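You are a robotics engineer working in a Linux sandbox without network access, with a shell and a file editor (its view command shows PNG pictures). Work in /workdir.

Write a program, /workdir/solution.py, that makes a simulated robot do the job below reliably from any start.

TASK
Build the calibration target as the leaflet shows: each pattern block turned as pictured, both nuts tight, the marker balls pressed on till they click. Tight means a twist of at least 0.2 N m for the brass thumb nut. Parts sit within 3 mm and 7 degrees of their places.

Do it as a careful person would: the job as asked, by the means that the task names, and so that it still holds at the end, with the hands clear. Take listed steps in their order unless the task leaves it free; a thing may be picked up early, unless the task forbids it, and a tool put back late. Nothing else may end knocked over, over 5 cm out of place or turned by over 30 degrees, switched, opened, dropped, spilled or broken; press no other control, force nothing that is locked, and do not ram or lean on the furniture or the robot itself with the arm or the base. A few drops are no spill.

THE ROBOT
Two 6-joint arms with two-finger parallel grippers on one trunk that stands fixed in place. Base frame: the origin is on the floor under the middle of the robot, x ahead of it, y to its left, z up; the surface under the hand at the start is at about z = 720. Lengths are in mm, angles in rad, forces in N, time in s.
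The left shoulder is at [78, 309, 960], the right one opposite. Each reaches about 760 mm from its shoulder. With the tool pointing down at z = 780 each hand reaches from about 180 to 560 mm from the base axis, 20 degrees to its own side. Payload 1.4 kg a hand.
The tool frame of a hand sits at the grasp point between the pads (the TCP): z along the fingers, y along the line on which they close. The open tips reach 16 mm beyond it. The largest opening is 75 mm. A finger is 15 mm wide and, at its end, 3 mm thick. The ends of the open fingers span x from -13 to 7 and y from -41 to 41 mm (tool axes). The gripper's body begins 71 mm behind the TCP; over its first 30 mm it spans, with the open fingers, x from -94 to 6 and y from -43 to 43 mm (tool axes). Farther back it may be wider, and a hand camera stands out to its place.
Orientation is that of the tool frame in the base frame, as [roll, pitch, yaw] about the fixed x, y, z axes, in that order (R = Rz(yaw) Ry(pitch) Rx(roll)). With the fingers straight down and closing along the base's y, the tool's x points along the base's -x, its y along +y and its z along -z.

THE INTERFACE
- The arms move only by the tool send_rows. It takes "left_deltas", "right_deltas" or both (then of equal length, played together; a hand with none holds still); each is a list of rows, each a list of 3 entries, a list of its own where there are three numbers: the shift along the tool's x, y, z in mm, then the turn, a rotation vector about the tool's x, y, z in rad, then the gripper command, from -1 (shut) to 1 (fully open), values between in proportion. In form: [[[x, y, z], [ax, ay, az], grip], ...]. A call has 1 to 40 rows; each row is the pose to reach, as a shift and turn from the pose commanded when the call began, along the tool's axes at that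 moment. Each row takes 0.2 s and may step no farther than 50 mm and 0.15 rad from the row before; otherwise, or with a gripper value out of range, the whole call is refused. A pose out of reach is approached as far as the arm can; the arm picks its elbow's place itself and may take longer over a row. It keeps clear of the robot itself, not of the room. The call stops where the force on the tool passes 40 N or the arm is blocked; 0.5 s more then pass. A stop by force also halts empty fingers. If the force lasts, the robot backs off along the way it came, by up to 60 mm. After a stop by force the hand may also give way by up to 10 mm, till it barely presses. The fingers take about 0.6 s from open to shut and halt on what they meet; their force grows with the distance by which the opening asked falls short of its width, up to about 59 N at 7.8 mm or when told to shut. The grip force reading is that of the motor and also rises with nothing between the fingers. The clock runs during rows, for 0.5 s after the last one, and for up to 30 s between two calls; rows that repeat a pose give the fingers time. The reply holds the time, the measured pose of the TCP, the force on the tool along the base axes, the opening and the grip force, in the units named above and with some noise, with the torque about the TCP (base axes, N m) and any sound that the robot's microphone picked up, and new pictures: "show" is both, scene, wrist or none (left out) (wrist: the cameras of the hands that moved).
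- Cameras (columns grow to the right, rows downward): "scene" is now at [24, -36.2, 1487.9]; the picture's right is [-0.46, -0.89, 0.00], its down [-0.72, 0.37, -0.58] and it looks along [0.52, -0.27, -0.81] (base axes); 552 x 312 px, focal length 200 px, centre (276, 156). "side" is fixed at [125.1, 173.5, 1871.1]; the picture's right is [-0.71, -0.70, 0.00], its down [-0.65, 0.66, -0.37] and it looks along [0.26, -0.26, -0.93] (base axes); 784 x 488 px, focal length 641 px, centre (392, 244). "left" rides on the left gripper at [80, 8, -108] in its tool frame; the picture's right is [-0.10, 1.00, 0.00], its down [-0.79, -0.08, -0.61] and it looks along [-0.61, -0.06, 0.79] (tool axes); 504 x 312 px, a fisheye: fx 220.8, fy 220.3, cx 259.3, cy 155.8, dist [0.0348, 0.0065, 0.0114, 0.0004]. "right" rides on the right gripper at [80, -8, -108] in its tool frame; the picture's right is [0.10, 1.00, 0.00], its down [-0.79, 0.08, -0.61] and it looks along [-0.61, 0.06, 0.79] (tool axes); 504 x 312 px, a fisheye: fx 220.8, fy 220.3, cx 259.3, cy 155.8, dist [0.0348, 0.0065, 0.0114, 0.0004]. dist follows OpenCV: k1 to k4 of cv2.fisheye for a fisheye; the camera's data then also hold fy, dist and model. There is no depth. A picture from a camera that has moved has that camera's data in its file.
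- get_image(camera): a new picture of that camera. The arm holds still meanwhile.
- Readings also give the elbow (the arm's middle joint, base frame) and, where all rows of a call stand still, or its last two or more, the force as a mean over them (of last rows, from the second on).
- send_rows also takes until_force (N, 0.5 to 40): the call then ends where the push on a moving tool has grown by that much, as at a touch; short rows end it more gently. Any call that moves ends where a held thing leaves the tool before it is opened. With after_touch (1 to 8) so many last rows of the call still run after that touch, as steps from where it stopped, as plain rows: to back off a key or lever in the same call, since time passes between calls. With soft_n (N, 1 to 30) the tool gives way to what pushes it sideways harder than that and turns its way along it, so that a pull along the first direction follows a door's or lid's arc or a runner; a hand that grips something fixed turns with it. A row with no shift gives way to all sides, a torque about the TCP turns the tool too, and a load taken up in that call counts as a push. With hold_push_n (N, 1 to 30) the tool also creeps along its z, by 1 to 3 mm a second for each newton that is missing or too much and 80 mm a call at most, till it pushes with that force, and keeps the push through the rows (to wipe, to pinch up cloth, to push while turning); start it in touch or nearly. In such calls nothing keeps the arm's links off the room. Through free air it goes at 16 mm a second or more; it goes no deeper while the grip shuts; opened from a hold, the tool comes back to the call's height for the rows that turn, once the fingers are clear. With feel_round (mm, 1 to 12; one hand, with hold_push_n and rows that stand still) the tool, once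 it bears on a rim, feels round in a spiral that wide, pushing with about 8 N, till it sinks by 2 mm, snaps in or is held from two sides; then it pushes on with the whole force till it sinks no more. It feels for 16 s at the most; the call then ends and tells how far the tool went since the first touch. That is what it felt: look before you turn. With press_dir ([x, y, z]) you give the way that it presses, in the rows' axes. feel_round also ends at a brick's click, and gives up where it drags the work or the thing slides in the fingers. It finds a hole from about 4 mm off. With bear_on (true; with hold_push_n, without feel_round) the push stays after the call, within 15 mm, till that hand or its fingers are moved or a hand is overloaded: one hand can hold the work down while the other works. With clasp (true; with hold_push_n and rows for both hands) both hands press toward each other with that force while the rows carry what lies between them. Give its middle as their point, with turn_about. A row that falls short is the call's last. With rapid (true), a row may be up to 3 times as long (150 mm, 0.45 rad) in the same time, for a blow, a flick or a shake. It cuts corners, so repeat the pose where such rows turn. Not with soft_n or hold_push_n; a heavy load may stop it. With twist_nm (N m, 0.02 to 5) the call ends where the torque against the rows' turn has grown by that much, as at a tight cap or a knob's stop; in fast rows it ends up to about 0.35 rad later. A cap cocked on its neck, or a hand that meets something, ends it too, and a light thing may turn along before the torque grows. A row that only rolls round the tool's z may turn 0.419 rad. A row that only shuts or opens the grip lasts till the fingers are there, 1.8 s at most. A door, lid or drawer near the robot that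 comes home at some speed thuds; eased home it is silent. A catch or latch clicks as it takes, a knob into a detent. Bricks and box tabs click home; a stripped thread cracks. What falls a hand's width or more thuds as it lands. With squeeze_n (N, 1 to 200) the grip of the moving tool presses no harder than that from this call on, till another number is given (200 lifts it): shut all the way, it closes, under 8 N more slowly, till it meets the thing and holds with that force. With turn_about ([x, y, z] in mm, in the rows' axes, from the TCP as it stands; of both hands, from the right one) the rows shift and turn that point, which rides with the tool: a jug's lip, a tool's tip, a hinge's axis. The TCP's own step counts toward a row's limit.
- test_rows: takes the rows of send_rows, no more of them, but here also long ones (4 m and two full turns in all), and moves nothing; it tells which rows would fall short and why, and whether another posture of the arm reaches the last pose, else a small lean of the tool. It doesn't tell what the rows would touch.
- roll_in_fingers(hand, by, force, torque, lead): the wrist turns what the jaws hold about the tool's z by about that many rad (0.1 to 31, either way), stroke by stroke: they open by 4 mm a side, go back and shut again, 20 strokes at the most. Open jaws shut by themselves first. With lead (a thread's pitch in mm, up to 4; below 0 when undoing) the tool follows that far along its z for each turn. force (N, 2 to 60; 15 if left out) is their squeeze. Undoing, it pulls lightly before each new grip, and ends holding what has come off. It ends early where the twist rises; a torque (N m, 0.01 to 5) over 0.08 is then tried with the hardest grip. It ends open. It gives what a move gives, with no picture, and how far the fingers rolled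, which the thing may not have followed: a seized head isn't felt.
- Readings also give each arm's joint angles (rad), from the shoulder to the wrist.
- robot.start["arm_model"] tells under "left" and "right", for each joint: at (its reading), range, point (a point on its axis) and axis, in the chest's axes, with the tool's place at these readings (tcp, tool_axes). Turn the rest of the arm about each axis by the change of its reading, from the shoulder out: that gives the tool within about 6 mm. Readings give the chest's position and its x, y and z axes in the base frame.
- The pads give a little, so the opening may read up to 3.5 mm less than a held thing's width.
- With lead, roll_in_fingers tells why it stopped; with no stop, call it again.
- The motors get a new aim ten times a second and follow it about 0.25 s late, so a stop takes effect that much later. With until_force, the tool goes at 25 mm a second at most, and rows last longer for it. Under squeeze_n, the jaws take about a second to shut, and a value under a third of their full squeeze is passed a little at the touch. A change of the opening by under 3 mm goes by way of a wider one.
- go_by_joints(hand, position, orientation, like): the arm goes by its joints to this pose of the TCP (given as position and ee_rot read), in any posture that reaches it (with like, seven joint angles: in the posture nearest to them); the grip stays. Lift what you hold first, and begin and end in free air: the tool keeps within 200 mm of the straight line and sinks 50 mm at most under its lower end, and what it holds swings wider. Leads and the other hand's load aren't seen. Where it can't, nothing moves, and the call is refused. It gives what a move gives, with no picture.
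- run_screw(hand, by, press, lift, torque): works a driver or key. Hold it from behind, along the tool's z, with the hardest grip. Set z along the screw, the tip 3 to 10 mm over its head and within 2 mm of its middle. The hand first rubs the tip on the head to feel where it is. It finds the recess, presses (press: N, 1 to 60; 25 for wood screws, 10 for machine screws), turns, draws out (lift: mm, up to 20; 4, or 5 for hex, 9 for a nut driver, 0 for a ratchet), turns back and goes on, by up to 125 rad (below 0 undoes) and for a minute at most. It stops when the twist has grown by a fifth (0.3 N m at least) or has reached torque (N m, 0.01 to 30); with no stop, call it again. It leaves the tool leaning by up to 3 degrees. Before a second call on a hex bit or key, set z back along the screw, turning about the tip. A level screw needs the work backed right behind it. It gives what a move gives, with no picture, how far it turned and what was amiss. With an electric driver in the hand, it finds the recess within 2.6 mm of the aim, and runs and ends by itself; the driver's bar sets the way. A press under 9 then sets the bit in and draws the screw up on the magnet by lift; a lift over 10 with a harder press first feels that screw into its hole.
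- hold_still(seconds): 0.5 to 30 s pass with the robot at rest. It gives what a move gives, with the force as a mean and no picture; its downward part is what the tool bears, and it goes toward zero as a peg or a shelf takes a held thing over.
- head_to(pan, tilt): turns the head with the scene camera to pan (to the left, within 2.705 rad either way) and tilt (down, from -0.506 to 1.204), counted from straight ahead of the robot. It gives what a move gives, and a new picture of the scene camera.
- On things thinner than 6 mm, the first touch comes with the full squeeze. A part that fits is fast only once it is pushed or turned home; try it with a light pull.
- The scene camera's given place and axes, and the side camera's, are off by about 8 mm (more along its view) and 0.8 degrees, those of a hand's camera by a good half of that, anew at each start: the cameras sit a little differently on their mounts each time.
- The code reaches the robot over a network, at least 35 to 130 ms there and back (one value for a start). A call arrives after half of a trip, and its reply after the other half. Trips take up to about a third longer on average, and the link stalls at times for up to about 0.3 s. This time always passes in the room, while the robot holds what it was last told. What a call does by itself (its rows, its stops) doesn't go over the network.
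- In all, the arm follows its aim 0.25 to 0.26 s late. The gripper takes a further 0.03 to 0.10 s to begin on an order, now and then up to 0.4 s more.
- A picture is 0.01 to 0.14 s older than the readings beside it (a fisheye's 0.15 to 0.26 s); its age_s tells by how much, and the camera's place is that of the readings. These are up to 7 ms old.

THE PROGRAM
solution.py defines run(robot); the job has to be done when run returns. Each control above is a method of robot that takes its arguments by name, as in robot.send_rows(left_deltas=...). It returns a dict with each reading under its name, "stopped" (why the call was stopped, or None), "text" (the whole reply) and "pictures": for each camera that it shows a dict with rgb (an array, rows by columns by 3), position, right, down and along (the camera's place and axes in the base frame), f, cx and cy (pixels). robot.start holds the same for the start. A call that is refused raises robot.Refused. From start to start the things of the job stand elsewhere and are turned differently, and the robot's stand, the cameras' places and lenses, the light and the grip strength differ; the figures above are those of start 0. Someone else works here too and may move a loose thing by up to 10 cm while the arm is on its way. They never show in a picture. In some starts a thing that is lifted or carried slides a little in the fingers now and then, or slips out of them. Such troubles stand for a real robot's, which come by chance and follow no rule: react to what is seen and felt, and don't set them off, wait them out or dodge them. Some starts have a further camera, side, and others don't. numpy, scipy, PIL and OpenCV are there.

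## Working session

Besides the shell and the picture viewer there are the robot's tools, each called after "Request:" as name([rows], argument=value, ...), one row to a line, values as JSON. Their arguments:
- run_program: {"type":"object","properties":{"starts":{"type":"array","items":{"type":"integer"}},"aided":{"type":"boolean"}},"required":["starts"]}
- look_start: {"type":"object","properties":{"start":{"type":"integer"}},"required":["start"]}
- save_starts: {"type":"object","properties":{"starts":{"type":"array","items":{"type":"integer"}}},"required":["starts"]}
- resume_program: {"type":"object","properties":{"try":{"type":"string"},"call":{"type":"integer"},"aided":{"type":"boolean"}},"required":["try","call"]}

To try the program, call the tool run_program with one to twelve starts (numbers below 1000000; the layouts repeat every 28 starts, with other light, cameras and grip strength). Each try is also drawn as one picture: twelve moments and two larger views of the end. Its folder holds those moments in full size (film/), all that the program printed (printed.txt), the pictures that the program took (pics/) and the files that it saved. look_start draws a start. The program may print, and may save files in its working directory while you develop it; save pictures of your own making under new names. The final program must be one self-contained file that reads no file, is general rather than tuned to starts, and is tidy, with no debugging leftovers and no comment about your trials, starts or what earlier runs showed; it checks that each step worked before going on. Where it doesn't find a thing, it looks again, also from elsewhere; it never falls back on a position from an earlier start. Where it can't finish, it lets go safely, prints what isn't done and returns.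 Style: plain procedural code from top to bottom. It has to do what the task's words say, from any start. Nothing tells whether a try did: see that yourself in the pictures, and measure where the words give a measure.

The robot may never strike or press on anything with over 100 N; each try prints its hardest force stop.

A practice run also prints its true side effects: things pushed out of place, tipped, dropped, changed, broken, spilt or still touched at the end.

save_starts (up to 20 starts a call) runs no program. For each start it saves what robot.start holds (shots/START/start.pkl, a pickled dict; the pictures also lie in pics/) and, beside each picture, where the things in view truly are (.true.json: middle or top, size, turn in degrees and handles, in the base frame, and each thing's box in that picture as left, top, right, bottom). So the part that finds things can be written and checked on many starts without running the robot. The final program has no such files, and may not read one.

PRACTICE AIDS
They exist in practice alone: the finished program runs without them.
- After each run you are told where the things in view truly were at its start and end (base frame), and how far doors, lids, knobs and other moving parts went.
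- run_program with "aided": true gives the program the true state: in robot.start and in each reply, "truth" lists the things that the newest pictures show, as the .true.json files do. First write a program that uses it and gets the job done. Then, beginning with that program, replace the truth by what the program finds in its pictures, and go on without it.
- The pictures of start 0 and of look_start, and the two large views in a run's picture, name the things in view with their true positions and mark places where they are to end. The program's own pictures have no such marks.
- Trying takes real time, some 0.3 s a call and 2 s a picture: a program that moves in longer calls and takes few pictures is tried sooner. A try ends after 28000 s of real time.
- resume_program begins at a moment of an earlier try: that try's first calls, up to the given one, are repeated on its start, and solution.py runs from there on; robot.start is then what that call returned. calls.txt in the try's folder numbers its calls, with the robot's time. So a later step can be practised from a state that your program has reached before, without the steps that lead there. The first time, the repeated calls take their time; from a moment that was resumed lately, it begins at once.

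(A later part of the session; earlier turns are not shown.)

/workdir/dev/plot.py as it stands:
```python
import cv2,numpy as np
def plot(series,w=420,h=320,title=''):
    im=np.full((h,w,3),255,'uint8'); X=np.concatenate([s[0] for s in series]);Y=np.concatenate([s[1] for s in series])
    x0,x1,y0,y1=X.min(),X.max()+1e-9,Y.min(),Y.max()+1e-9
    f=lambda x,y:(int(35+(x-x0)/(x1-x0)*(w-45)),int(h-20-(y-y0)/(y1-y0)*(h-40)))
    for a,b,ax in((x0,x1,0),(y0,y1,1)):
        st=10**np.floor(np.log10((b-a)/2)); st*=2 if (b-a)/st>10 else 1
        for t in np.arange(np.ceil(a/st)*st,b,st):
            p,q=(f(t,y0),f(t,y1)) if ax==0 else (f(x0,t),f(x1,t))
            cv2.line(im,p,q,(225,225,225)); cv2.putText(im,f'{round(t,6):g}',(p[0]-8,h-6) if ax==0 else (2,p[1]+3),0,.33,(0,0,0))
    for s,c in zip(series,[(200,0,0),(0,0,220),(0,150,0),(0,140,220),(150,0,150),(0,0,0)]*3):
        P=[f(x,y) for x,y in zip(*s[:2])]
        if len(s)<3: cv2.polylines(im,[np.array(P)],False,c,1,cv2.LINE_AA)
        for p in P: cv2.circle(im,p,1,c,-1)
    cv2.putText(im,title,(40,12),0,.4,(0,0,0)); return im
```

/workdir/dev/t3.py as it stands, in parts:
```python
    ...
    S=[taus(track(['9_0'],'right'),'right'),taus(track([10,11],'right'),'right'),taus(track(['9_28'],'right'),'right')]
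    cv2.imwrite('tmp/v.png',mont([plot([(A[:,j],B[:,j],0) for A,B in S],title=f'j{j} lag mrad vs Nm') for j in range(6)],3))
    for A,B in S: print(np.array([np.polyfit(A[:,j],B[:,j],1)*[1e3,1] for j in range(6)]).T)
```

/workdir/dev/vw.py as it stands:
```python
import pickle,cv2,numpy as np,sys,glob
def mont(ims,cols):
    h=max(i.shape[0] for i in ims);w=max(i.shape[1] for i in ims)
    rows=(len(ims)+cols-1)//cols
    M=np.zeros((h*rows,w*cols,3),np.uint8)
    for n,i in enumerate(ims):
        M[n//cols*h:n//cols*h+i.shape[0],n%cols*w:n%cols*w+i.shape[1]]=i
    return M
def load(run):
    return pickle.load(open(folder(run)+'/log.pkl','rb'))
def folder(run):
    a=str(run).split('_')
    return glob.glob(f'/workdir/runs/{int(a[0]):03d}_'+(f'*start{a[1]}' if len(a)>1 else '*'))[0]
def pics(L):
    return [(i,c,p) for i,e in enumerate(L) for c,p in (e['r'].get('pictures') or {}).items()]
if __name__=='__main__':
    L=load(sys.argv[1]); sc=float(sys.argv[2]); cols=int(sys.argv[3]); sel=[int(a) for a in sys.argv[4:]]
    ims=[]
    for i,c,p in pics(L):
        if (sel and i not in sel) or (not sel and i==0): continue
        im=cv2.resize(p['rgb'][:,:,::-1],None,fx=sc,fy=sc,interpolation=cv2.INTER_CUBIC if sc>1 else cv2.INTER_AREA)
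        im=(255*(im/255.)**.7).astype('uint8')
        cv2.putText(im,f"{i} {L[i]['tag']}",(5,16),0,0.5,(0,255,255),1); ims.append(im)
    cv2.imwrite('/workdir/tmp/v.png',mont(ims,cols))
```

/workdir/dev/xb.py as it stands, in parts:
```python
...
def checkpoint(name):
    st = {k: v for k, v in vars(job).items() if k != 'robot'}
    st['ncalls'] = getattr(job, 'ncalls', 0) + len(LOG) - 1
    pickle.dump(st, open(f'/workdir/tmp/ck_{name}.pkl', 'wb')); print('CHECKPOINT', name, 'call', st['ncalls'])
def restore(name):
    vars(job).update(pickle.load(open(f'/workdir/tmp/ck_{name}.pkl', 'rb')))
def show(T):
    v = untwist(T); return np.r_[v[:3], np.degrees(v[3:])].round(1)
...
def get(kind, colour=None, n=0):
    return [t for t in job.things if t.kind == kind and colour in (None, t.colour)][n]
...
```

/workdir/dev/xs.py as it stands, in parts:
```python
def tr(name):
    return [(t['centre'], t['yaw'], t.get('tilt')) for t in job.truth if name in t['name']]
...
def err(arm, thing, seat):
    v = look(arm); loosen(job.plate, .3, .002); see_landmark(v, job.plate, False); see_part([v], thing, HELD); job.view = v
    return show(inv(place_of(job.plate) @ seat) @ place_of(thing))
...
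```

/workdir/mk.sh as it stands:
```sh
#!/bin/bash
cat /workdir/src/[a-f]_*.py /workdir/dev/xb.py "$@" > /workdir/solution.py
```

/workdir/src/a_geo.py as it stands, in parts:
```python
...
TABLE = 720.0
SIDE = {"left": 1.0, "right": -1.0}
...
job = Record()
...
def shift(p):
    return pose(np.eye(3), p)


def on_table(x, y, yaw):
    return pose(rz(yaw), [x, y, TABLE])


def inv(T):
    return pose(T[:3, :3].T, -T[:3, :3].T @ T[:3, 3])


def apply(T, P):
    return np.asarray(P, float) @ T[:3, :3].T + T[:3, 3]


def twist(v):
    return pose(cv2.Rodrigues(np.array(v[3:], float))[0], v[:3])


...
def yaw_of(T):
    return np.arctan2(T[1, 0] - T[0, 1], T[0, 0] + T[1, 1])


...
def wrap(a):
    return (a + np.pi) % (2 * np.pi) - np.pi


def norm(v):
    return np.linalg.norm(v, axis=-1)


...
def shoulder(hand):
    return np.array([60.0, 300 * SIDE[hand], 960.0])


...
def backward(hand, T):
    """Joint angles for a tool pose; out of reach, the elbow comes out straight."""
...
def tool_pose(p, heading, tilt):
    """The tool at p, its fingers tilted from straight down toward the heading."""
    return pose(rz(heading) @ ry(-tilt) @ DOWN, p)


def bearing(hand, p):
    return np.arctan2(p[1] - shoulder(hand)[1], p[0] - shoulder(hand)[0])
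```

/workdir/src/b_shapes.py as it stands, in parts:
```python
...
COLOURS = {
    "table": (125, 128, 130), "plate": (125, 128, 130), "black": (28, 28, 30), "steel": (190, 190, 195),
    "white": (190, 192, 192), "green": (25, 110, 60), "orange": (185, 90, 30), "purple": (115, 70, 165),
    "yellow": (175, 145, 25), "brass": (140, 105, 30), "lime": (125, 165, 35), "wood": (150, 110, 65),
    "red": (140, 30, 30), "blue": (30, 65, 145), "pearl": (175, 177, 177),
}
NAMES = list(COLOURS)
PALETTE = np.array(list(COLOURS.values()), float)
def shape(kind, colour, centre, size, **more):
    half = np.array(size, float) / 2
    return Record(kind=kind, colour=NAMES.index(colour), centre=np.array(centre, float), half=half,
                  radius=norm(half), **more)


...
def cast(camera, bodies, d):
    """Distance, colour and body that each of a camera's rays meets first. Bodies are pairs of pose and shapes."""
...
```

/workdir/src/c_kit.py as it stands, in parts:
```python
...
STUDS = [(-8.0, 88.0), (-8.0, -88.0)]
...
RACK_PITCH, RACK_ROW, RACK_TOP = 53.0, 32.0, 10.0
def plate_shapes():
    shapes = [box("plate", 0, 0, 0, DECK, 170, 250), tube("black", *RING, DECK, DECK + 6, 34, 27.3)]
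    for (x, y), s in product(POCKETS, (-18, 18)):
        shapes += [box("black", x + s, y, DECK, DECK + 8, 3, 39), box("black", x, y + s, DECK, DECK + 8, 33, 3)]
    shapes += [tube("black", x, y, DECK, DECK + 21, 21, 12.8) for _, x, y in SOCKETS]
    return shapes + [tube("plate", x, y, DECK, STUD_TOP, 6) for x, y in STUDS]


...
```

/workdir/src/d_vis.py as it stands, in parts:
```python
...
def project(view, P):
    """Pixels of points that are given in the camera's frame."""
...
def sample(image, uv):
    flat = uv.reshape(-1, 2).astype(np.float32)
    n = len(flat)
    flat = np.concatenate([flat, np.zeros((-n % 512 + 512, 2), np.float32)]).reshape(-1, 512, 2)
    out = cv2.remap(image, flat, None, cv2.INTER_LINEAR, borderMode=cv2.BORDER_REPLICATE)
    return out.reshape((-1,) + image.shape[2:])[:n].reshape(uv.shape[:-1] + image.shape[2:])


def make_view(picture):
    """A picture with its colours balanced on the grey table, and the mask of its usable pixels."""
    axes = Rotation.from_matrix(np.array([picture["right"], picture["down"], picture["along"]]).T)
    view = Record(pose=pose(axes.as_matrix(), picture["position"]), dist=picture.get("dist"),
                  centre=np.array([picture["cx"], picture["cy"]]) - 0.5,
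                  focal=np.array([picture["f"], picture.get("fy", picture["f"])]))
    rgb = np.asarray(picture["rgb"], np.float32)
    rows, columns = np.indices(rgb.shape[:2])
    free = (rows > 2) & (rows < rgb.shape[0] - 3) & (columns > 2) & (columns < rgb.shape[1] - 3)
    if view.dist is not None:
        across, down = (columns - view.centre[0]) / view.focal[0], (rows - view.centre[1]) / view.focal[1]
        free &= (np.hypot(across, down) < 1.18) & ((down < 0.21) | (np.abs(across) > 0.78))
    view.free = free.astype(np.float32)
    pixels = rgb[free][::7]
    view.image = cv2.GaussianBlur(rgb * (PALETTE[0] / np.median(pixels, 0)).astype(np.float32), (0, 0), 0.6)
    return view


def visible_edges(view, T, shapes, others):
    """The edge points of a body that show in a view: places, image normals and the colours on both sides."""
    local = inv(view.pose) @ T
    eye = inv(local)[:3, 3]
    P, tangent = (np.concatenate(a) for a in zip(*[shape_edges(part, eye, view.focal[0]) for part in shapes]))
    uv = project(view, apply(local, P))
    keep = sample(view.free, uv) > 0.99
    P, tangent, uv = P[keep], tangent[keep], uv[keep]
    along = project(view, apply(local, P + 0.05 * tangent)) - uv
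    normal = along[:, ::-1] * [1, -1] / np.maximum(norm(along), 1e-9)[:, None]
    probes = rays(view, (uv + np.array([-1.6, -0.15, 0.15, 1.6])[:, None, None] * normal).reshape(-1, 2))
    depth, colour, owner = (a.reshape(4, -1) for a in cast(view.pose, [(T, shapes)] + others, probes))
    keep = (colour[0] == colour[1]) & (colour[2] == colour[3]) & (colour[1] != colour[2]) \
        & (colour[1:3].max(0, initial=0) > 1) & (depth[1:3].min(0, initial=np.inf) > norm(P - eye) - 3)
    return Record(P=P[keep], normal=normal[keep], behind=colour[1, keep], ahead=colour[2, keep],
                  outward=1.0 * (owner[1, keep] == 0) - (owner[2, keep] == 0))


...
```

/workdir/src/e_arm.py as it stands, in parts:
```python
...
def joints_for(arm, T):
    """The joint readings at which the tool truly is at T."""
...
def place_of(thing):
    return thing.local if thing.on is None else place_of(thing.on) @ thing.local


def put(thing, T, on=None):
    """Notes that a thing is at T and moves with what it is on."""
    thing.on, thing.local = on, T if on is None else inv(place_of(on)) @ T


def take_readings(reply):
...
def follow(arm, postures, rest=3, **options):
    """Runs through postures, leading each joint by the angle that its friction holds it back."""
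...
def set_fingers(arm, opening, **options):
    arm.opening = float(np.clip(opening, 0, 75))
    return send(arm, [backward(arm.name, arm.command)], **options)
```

Request:
resume_program(try="019_start0", call=112, aided=true)

```text
start 0: the program ran to its end; ended at 469 s after 81 calls; force stops 0; side effects: none; picture: runs/021_start0/film.png
truly, at the start (base frame, mm): green pattern block middle [347.0, -465.0, 732.0], turned 56.0 degrees; white pattern block middle [650.0, -399.0, 732.0], turned 141.0 degrees; orange pattern block middle [371.0, -94.0, 732.0], turned -137.0 degrees; purple pattern block middle [461.0, -332.0, 732.0], turned -144.0 degrees; yellow pattern block middle [353.0, -226.0, 732.0], turned 154.0 degrees; striped scale bar middle [311.0, 26.0, 727.0], turned 96.0 degrees; round bubble level middle [518.0, -382.0, 729.0], turned 163.0 degrees; blue marker post middle [594.0, 195.0, 773.0], turned -2.0 degrees; red marker post middle [597.0, 301.0, 761.0], turned -2.0 degrees; black marker post middle [590.0, 89.0, 786.0], turned -2.0 degrees; red marker post middle [596.0, 248.0, 761.0], turned -2.0 degrees; blue marker post middle [592.0, 142.0, 773.0], turned -2.0 degrees; brass thumb nut middle [348.0, -158.0, 728.0], turned -36.0 degrees; brass thumb nut middle [561.0, -293.0, 728.0], turned -4.0 degrees; marker ball middle [534.0, 303.0, 744.0], turned -2.0 degrees; marker ball middle [532.0, 250.0, 744.0], turned -2.0 degrees
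truly, at the end (base frame, mm): green pattern block middle [347.0, -465.0, 732.0], turned 56.0 degrees; white pattern block middle [650.0, -399.0, 732.0], turned 141.0 degrees; orange pattern block middle [371.0, -94.0, 732.0], turned -137.0 degrees; purple pattern block middle [461.0, -332.0, 732.0], turned -144.0 degrees; yellow pattern block middle [353.0, -226.0, 732.0], turned 154.0 degrees; striped scale bar middle [491.0, -100.0, 741.0], turned 88.0 degrees; round bubble level middle [518.0, -382.0, 729.0], turned 163.0 degrees; blue marker post middle [594.0, 195.0, 773.0], turned -2.0 degrees; red marker post middle [597.0, 301.0, 761.0], turned -2.0 degrees; black marker post middle [590.0, 89.0, 786.0], turned -2.0 degrees; red marker post middle [596.0, 248.0, 761.0], turned -2.0 degrees; blue marker post middle [592.0, 142.0, 773.0], turned -2.0 degrees; brass thumb nut middle [487.0, -188.0, 755.0], turned 14.0 degrees; brass thumb nut middle [561.0, -293.0, 728.0], turned -4.0 degrees; marker ball middle [534.0, 303.0, 744.0], turned -2.0 degrees; marker ball middle [532.0, 250.0, 744.0], turned -2.0 degrees
-0.9 -0.5] 23.9 23.9 [1.7 0.1 0.5] [ 5.  1. -1.] Tz 0.05 lag -8 [ 0.9 -0.4  5.6] ([488.0, -188.0, 761.0], -151.0, 0) [ 501.8 -103.1   -2.4]
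207.6 15 [-0.4 -0.  -0.6] 23.9 23.9 [ 0.9 -0.1  0.1] [ 4.  1. -1.] Tz 0.05 lag -10 [ 1.  -0.3  5.5] ([488.0, -188.0, 760.0], 28.0, 0) [ 502.1 -103.4   -2.5]
225.9 15 [-0.3 -1.5 -1.9] 23.9 23.9 [ 1.2 -0.1  0.6] [ 3.  1. -1.] Tz 0.03 lag -12 [ 1.1 -0.4  5.2] ([488.0, -188.0, 760.0], -152.0, 0) [ 502.5 -103.8   -2.5]
244.4 15 [-0.4 -0.4  0.2] 23.9 23.9 [ 1.4 -0.4  0.6] [ 6.  1. -2.] Tz 0.06 lag -10 [ 1.  -0.4  4.7] ([488.0, -188.0, 759.0], 27.0, 0) [ 501.8 -103.1   -2.4]
263.2 15 [ 0.  -0.7 -1.4] 23.9 23.9 [ 1.1  0.2 -1.1] [ 5.  1. -1.] Tz 0.08 lag -10 [ 1.  -0.3  4.1] ([488.0, -188.0, 759.0], -153.0, 0) [ 501.5 -103.1   -2.4]
282.0 15 [-0.4 -0.5 -0.7] 23.9 23.9 [0.5 0.2 0. ] [ 5.  2. -1.] Tz 0.05 lag -10 [ 1.2 -0.5  3.8] ([488.0, -188.0, 758.0], 27.0, 0) [ 501.8 -103.    -2.4]
300.8 15 [-0.5 -0.6 -1. ] 23.9 23.9 [ 0.8 -0.2 -0.4] [ 3.  1. -1.] Tz 0.01 lag -13 [ 1.3 -0.5  3.5] ([487.0, -188.0, 758.0], -152.0, 0) [ 502.  -103.5   -2.5]
319.7 15 [-0.3 -0.  -0.7] 23.9 23.9 [ 1.4 -0.3 -0.4] [ 4.  1. -1.] Tz 0.02 lag -11 [ 1.4 -0.4  3. ] ([487.0, -188.0, 757.0], 28.0, 0) [ 502.5 -103.7   -2.6]
337.9 15 [-0.7  0.3 -1.7] 23.9 23.9 [ 1.2 -0.3 -0.6] [ 5.  1. -1.] Tz 0.06 lag -11 [ 1.1 -0.4  2.3] ([487.0, -188.0, 757.0], -151.0, 0) [ 502.5 -103.9   -2.6]
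356.4 15 [-1.   0.1 -0.4] 23.9 23.9 [ 1.9 -0.3 -0.6] [ 5.  1. -1.] Tz 0.05 lag -8 [ 1.  -0.4  1.5] ([487.0, -188.0, 756.0], 28.0, 0) [ 502.5 -103.9   -2.6]
374.6 15 [-0.5  0.6  0.5] 23.9 23.9 [ 1.9 -0.6  0.2] [ 5.  2. -2.] Tz 0.03 lag -9 [ 1.3 -0.3  1.2] ([487.0, -188.0, 756.0], -152.0, 0) [ 501.4 -102.5   -2.4]
393.9 15 [-0.1 -0.9 -1. ] 23.9 23.9 [ 0.2  0.1 -0.5] [ 4.  1. -0.] Tz 0.12 lag -11 [ 1.3 -0.4  0.9] ([487.0, -188.0, 755.0], 29.0, 0) [ 502.1 -103.3   -2.6]
412.3 15 [-1.  -0.7 -1.2] 23.9 23.9 [-0.3 -0.3 -0.6] [ 5.  1. -1.] Tz 0.13 lag -16 [ 1.1 -0.3  0.6] ([487.0, -188.0, 755.0], 16.0, 0) [ 502.3 -103.7   -2.6]
430.6 15 [-0.5  0.5 -0.1] 24.3 24.3 [-0.2 -0.7  0.8] [ 3.  0. -1.] Tz 0.07 lag -20 [ 0.9 -0.3  0.5] ([487.0, -188.0, 755.0], 15.0, 0) [ 501.8 -103.4   -2.6]
449.0 15 [-0.3  2.1  0.4] 24.3 24.3 [-1.  -0.1 -0.2] [ 5.  1. -1.] Tz 0.13 lag -16 [ 0.7 -0.2  0.1] ([487.0, -188.0, 755.0], 14.0, 0) [ 502.  -103.7   -2.6]
467.3 15 [-0.2  1.3 -0.5] 24.3 24.3 [-0.8 -0.4 -0.2] [ 5.  1. -1.] Tz 0.14 lag -23 [ 0.8 -0.2  0.2] ([487.0, -188.0, 755.0], 14.0, 0) [ 501.4 -102.8   -2.5]
```

```bash
cd /workdir
cat > dev/x12.py <<'EOF'
def main():
    restore('k'); arm = job.arms['right']; nut = get('nut'); seat = job.seat
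    put(nut, place_of(job.plate) @ seat, job.plate); arm.opening = 42
    for e in pickle.load(open('/workdir/runs/021_start0/log.pkl', 'rb')):
        if 'right_deltas' in e['kw']: r = e['kw']['right_deltas'][-1]; arm.command = arm.command @ twist(r[0] + r[1])
    take_readings(job.robot.start); job.ncalls = 193; checkpoint('l')
    c = apply(place_of(job.plate), [*STUDS[1], 0]); a0 = bearing('right', c)
    G = lambda a, h: tool_pose(c + Z * h, a0 + a, 0) @ shift([1.5, 0, -17])
    a = -1.6
    for sq in (25, 40, 200, 200, 200):
        follow(arm, [joints_for(arm, G(b, 46)) for b in np.linspace(a, .5, 16)] + [joints_for(arm, G(.5, h)) for h in (44, 41, 38, 35, 33)])
        set_fingers(arm, 0, squeeze_n=sq); g = arm.gap; a = .5; out = [(job.reply['right_torque'][2], round((backward('right', arm.command) - arm.joints)[5] * 1e3))]
        for d in (.06, .1, .2, .3, .3):
            follow(arm, [joints_for(arm, G(b, 33)) for b in np.linspace(a, a - d, 8)], rest=0); a -= d
            out.append((job.reply['right_torque'][2], round((backward('right', arm.command) - arm.joints)[5] * 1e3)))
        take_readings(job.robot.hold_still(seconds=1)); out.append((job.reply['right_torque'][2], round((backward('right', arm.command) - arm.joints)[5] * 1e3)))
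        f = job.reply['right_grasp_force']; set_fingers(arm, 42)
        print(sq, f, g, out, err(arm, nut, seat)[:3], tr('nut')[0], show(place_of(job.plate))[[0, 1, 5]])
EOF
./mk.sh dev/xs.py dev/x12.py
```

```text
(no output)
```

Request:
resume_program(try="021_start0", call=193, aided=true)

```text
start 0: the program ran to its end; ended at 573 s after 50 calls; force stops 0; side effects: none; picture: runs/022_start0/film.png
truly, at the start (base frame, mm): green pattern block middle [347.0, -465.0, 732.0], turned 56.0 degrees; white pattern block middle [650.0, -399.0, 732.0], turned 141.0 degrees; orange pattern block middle [371.0, -94.0, 732.0], turned -137.0 degrees; purple pattern block middle [461.0, -332.0, 732.0], turned -144.0 degrees; yellow pattern block middle [353.0, -226.0, 732.0], turned 154.0 degrees; striped scale bar middle [311.0, 26.0, 727.0], turned 96.0 degrees; round bubble level middle [518.0, -382.0, 729.0], turned 163.0 degrees; blue marker post middle [594.0, 195.0, 773.0], turned -2.0 degrees; red marker post middle [597.0, 301.0, 761.0], turned -2.0 degrees; black marker post middle [590.0, 89.0, 786.0], turned -2.0 degrees; red marker post middle [596.0, 248.0, 761.0], turned -2.0 degrees; blue marker post middle [592.0, 142.0, 773.0], turned -2.0 degrees; brass thumb nut middle [348.0, -158.0, 728.0], turned -36.0 degrees; brass thumb nut middle [561.0, -293.0, 728.0], turned -4.0 degrees; marker ball middle [534.0, 303.0, 744.0], turned -2.0 degrees; marker ball middle [532.0, 250.0, 744.0], turned -2.0 degrees
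truly, at the end (base frame, mm): white pattern block middle [650.0, -399.0, 732.0], turned 141.0 degrees; orange pattern block middle [371.0, -94.0, 732.0], turned -137.0 degrees; purple pattern block middle [461.0, -332.0, 732.0], turned -144.0 degrees; yellow pattern block middle [353.0, -226.0, 732.0], turned 154.0 degrees; striped scale bar middle [491.0, -100.0, 741.0], turned 87.0 degrees; round bubble level middle [518.0, -382.0, 729.0], turned 163.0 degrees; blue marker post middle [594.0, 195.0, 773.0], turned -2.0 degrees; red marker post middle [597.0, 301.0, 761.0], turned -2.0 degrees; black marker post middle [590.0, 89.0, 786.0], turned -2.0 degrees; red marker post middle [596.0, 248.0, 761.0], turned -2.0 degrees; blue marker post middle [592.0, 142.0, 773.0], turned -2.0 degrees; brass thumb nut middle [487.0, -188.0, 755.0], turned -21.0 degrees; brass thumb nut middle [561.0, -293.0, 728.0], turned -4.0 degrees; marker ball middle [534.0, 303.0, 744.0], turned -2.0 degrees; marker ball middle [532.0, 250.0, 744.0], turned -2.0 degrees; marker ball middle [530.0, 197.0, 744.0], turned -2.0 degrees
CHECKPOINT l call 193
25 22.6 24.3 [(0.02, 3), (0.16, -19), (0.09, -16), (0.3, -36), (0.15, -24), (0.26, -33), (0.25, -28)] [ 0.4  0.5 -0.4] ([487.0, -188.0, 755.0], 12.0, 0) [ 501.4 -103.4   -2.6]
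40 31.3 23.9 [(-0.04, 2), (0.32, -40), (0.3, -35), (0.26, -34), (0.42, -44), (0.22, -31), (0.25, -28)] [0.8 0.7 0. ] ([487.0, -188.0, 755.0], 4.0, 0) [ 500.7 -104.6   -2.7]
200 59.0 23.6 [(-0.04, 4), (0.33, -42), (0.55, -69), (0.77, -95), (0.46, -58), (0.88, -110), (0.84, -98)] [ 0.6  0.6 -0. ] ([487.0, -188.0, 755.0], -16.0, 0) [ 501.7 -103.7   -2.8]
200 58.9 23.9 [(-0.01, 4), (0.39, -46), (0.59, -71), (0.62, -72), (0.64, -76), (0.84, -87), (0.7, -79)] [0.7 0.6 0. ] ([487.0, -188.0, 755.0], -19.0, 0) [ 501.4 -103.9   -2.8]
200 59.3 23.9 [(0.03, -1), (0.43, -49), (0.66, -78), (0.41, -52), (0.76, -88), (0.65, -74), (0.56, -68)] [0.8 0.7 0.1] ([487.0, -188.0, 755.0], -21.0, 0) [ 501.5 -104.    -3. ]
```

```bash
cd /workdir
python3 - <<'EOF'
s=open('/workdir/src/d_vis.py').read()
a=s.index("    view.free = free.astype"); b=s.index("def visible_edges")
s=s[:a]+'''    view.free = free.astype(np.float32)
    spots = np.array(list(product(range(280, 660, 10), range(-450, 460, 10), [TABLE])))
    uv = project(view, apply(inv(view.pose), spots))
    greys = sample(rgb, uv[sample(view.free, uv) > 0.99])
    greys = greys if len(greys) > 50 else rgb[free]
    greys = greys[greys.sum(1) > 0.55 * np.percentile(greys.sum(1), 75)]
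    view.image = cv2.GaussianBlur(rgb * (PALETTE[0] / np.median(greys, 0)).astype(np.float32), (0, 0), 0.6)
    return view


'''+s[b:]
open('/workdir/src/d_vis.py','w').write(s)
EOF
cat > src/g_find.py <<'EOF'
# ---------------------------------------------------------------- searching the table

CELL = 2.0
WHOLE_TABLE = (150, 880, -660, 660)


def hue_and_strength(rgb):
    a, b = rgb[..., 0] - (rgb[..., 1] + rgb[..., 2]) / 2, (rgb[..., 1] - rgb[..., 2]) * 0.866
    return np.arctan2(b, a), np.hypot(a, b) / (rgb.max(-1) + 15)


def likeness(view, colour):
    """How much each pixel looks like a colour, from 0 to 1."""
    hue, strength = hue_and_strength(view.image)
    own_hue, own_strength = hue_and_strength(np.array(COLOURS[colour], float))
    if own_strength > 0.2:
        like = np.clip(2.5 * strength / own_strength - 0.5, 0, 1) * np.exp(-(wrap(hue - own_hue) / 0.3) ** 4)
    else:
        light = view.image.max(-1)
        around = cv2.medianBlur(np.clip(light[::4, ::4], 0, 255).astype(np.uint8), 17)
        ratio = light / np.clip(cv2.resize(around, light.shape[::-1]), 85, 255)
        like = np.clip((0.8 - ratio) / 0.3 if colour == "black" else (ratio - 1.04) / 0.15, 0, 1)
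        like *= np.clip((0.45 - strength) / 0.2, 0, 1)
    return like.astype(np.float32)


def table_map(views, colours, height, area):
    """The colours that the views show at a height over the table, as seen from straight above."""
    cells = np.stack(np.meshgrid(np.arange(*area[:2], CELL), np.arange(*area[2:], CELL), indexing="ij"), -1)
    points = np.dstack([cells, np.full(cells.shape[:2], TABLE + height)])
    total, weights = np.zeros((len(colours),) + cells.shape[:2]), 0.02
    for view in views:
        Q = apply(inv(view.pose), points)
        uv = project(view, Q)
        weight = sample(view.unhidden, uv) * (300 / norm(Q)) ** 3
        total += [weight * sample(likeness(view, colour), uv) for colour in colours]
        weights = weights + weight
    return cells, (total / weights).astype(np.float32)


def stamp(shapes, lying):
    """A body seen from above: its colours, a kernel for each, and the height of what shows."""
    n = int(max(norm(apply(lying, part.centre)[:2]) + part.radius for part in shapes) / CELL) + 5
    span = np.arange(-n, n + 1) * CELL
    ways = np.array(list(product(span, span, [-1e4])))
    depth, colour, _ = cast(shift(Z * 1e4), [(lying, shapes)], ways / norm(ways)[:, None])
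    height = 1e4 - np.median(depth[colour > 1])
    colour = colour.reshape(len(span), -1)
    near = cv2.dilate((colour > 1).astype(np.uint8), cv2.getStructuringElement(cv2.MORPH_ELLIPSE, (11, 11)))
    shown = [k for k in np.unique(colour) if k > 1]
    kernels = [(colour == k) - near * (colour == k).sum() / near.sum() for k in shown]
    return [NAMES[k] for k in shown], [(k / np.sum(k * k) / len(shown)).astype(np.float32) for k in kernels], height


def candidates(views, shapes, yaws, area=WHOLE_TABLE, lying=np.eye(4), blur=1.0):
    """Scores and poses on the table at which the views look like a body, the best first."""
    colours, kernels, height = stamp(shapes, lying)
    cells, maps = table_map(views, colours, height, area)
    maps = [cv2.GaussianBlur(m, (0, 0), blur) for m in maps]
    best, best_yaw = np.zeros_like(maps[0]), np.zeros_like(maps[0])
    for yaw in yaws:
        turn = cv2.getRotationMatrix2D((len(kernels[0]) // 2,) * 2, np.degrees(yaw), 1)
        score = sum(cv2.filter2D(m, -1, cv2.warpAffine(k, turn, k.shape), borderType=cv2.BORDER_CONSTANT)
                    for m, k in zip(maps, kernels))
        best_yaw[score > best] = yaw
        best = np.maximum(best, score)
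    peaks = np.argwhere((best >= cv2.dilate(best, np.ones((11, 11)))) & (best > 0.08))
    found = [(best[i, j], on_table(*cells[i, j], best_yaw[i, j]) @ lying) for i, j in peaks]
    return sorted(found, key=lambda entry: -entry[0])


EOF
cat > dev/t4.py <<'EOF'
exec(open('dev/lib.py').read())
import json,time
out={}
for s in range(28):
    r=pickle.load(open(f'shots/{s}/start.pkl','rb')); tr={}
    for f in glob.glob(f'shots/{s}/pics/*.true.json'):
        d=json.load(open(f))
        for t in (d if isinstance(d,list) else d.get('things')): tr[(t['name'],tuple(t['centre']))]=t
    vs=[make_view(p) for c,p in r['pictures'].items() if c in('scene','side')]
    for v in vs: v.unhidden=v.free
    sh=plate_shapes(); c=candidates(vs,sh,np.radians([-10,-5,0,5,10]),(400,800,-300,300))
    b=np.array([t['centre'][:2] for t in tr.values() if t['name'].startswith('black marker')][0],float)
    rr=np.mean([t['centre'][:2] for t in tr.values() if t['name'].startswith('red marker')],0); a=np.arctan2(*(rr-b)[::-1])-np.pi/2
    K=on_table(*b,a)@shift([-RACK_ROW,2*RACK_PITCH,0])
    print(s,round(c[0][0],2),round(c[1][0],2),c[0][1][:2,3],round(np.degrees(yaw_of(c[0][1]))),'rack',K[:2,3].round(),round(np.degrees(a)),len(tr))
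    out[s]=(c[0][1],K,list(tr.values()))
pickle.dump(out,open('tmp/layouts.pkl','wb'))
EOF
python3 dev/t4.py
```

```text
Traceback (most recent call last):
  File "/workdir/dev/t4.py", line 15, in <module>
    print(s,round(c[0][0],2),round(c[1][0],2),c[0][1][:2,3],round(np.degrees(yaw_of(c[0][1]))),'rack',K[:2,3].round(),round(np.degrees(a)),len(tr))
                                   ~^^^
IndexError: list index out of range
```

```bash
cd /workdir && sed -i 's/round(c\[1\]\[0\],2)/len(c)/' dev/t4.py && sed -i 's/(best > 0.08)/(best > 0.04)/' src/g_find.py && python3 dev/t4.py && cat > dev/lay.py <<'EOF'
exec(open('dev/lib.py').read())
out=pickle.load(open('tmp/layouts.pkl','rb')); ims=[]
k=.26
f=lambda P:np.stack([(560-P[...,1])*k,(830-P[...,0])*k],-1).round().astype(np.int32)
def rect(im,T,a,b,c,th=1): cv2.polylines(im,[f(apply(T,[[a/2,b/2,0],[-a/2,b/2,0],[-a/2,-b/2,0],[a/2,-b/2,0]]))],True,c,th)
for s,(P,K,tr) in out.items():
    im=np.full((int(660*k),int(1120*k),3),255,'uint8'); im[0]=im[:,0]=0
    for h in SIDE:
        for r in(460,660): cv2.circle(im,tuple(f(shoulder(h))),int(r*k),(215,215,215))
    rect(im,P,170,250,(0,0,0)); rect(im,K,114,260,(40,100,160))
    for t in tr:
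        T=on_table(*t['centre'][:2],np.radians(t['yaw'])); c=t['name'].split()[0]
        if 'block' in t['name']: rect(im,T,32,32,COLOURS[c][::-1],2)
        elif c=='striped': rect(im,T,204,22,(200,0,0))
        elif c in('round','brass'): cv2.circle(im,tuple(f(T[:3,3])),3,(0,220,0) if c=='round' else (0,0,220),-1)
    cv2.putText(im,str(s),(4,14),0,.45,(0,0,0)); ims.append(im)
cv2.imwrite('tmp/v.png',mont(ims,5))
EOF
python3 dev/lay.py
```

```text
0 0.18 13 [546. -96.] 0 rack [562. 196.] -2 16
1 0.19 52 [538.  16.] 0 rack [459. 310.] 16 16
2 0.17 32 [562.  78.] 0 rack [394. 376.] 2 16
3 0.17 44 [ 536. -104.] 0 rack [491. 206.] -17 16
4 0.15 26 [542. -64.] 0 rack [545. 277.] -26 16
5 0.22 34 [590. -98.] 0 rack [473. 224.] 6 16
6 0.12 8 [620. -88.] 0 rack [552. 234.] -4 16
7 0.25 27 [526. -98.] 0 rack [470. 223.] 5 16
8 0.2 48 [584. -52.] 0 rack [386. 253.] 21 16
9 0.23 15 [638.  20.] 0 rack [470. 326.] 24 16
10 0.21 27 [552.  58.] 0 rack [354. 374.] -9 16
11 0.21 47 [590. -40.] 0 rack [416. 274.] 16 16
12 0.16 37 [552.  -2.] 0 rack [397. 284.] 7 16
13 0.24 16 [638.  40.] 0 rack [473. 300.] -2 16
14 0.25 24 [ 538. -138.] 0 rack [541. 141.] -18 16
15 0.14 10 [ 582. -116.] 0 rack [506. 236.] -32 16
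16 0.2 25 [522.  -8.] 0 rack [509. 287.] -7 16
17 0.2 33 [578. -44.] 0 rack [446. 234.] 20 16
18 0.23 30 [600. -94.] 0 rack [482. 210.] -28 16
19 0.17 15 [ 620. -102.] 0 rack [474. 236.] -19 16
20 0.21 27 [540. -46.] 0 rack [408. 289.] 20 16
21 0.16 21 [ 592. -142.] 0 rack [431. 146.] 10 16
22 0.19 24 [554.  -8.] 0 rack [458. 286.] 30 16
23 0.17 38 [632.  -4.] 0 rack [425. 300.] 10 16
24 0.1 27 [616.  52.] 0 rack [427. 386.] 4 16
25 0.26 34 [588.  52.] 0 rack [415. 344.] 8 16
26 0.15 36 [548. -58.] 0 rack [474. 241.] -3 16
27 0.18 18 [604. -90.] 0 rack [518. 210.] -31 16
```

View /workdir/tmp/v.png

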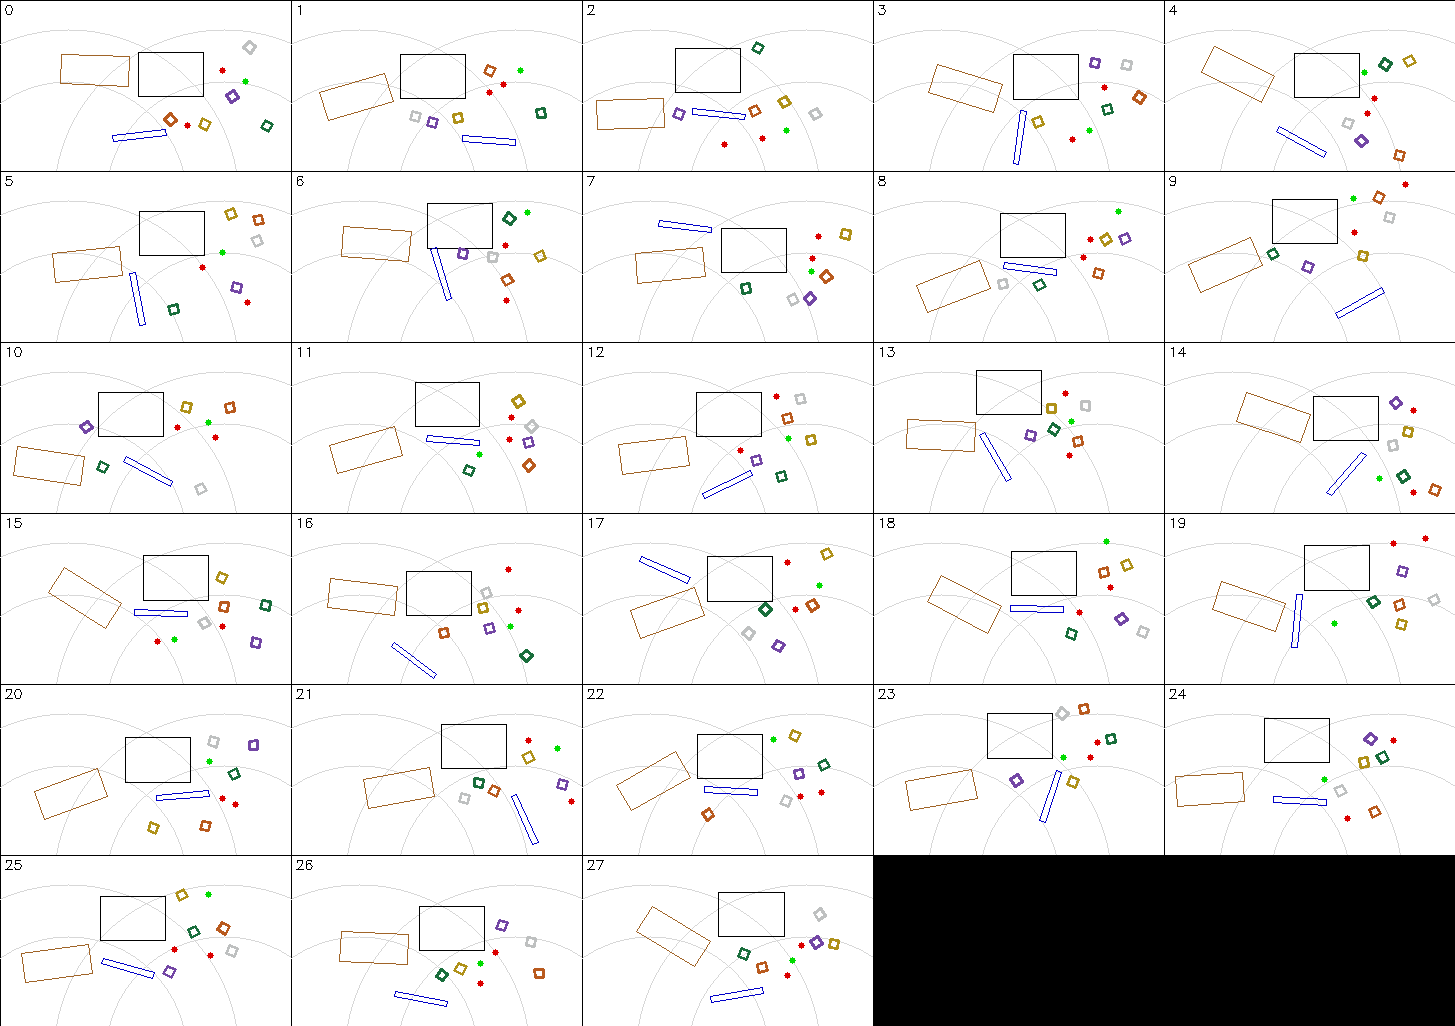

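```bash
cd /workdir; ls; wc -l src/* dev/*.py; cat mk.sh
```

```text
dev
mk.sh
pics
runs
shots
solution.py
src
start0
tmp
  147 src/a_geo.py
  130 src/b_shapes.py
   63 src/c_kit.py
  145 src/d_vis.py
  120 src/e_arm.py
   98 src/f_see.py
   71 src/g_find.py
   93 dev/ba.py
   49 dev/baf.py
   23 dev/e1.py
   49 dev/exp_base.py
   67 dev/kin.py
   17 dev/kin0.py
   17 dev/lay.py
   35 dev/lib.py
   48 dev/m0.py
   14 dev/mo.py
   15 dev/plot.py
   24 dev/t.py
    6 dev/t2.py
   12 dev/t3.py
   17 dev/t4.py
  219 dev/vis.py
   24 dev/vw.py
   22 dev/x1.py
   17 dev/x10.py
   17 dev/x11.py
   18 dev/x12.py
   10 dev/x2.py
   16 dev/x3.py
   16 dev/x4.py
   11 dev/x5.py
    8 dev/x6.py
   11 dev/x7.py
   16 dev/x8.py
   22 dev/x9.py
   57 dev/xb.py
  124 dev/xs.py
 1868 total
#!/bin/bash
cat /workdir/src/[a-f]_*.py /workdir/dev/xb.py "$@" > /workdir/solution.py
```

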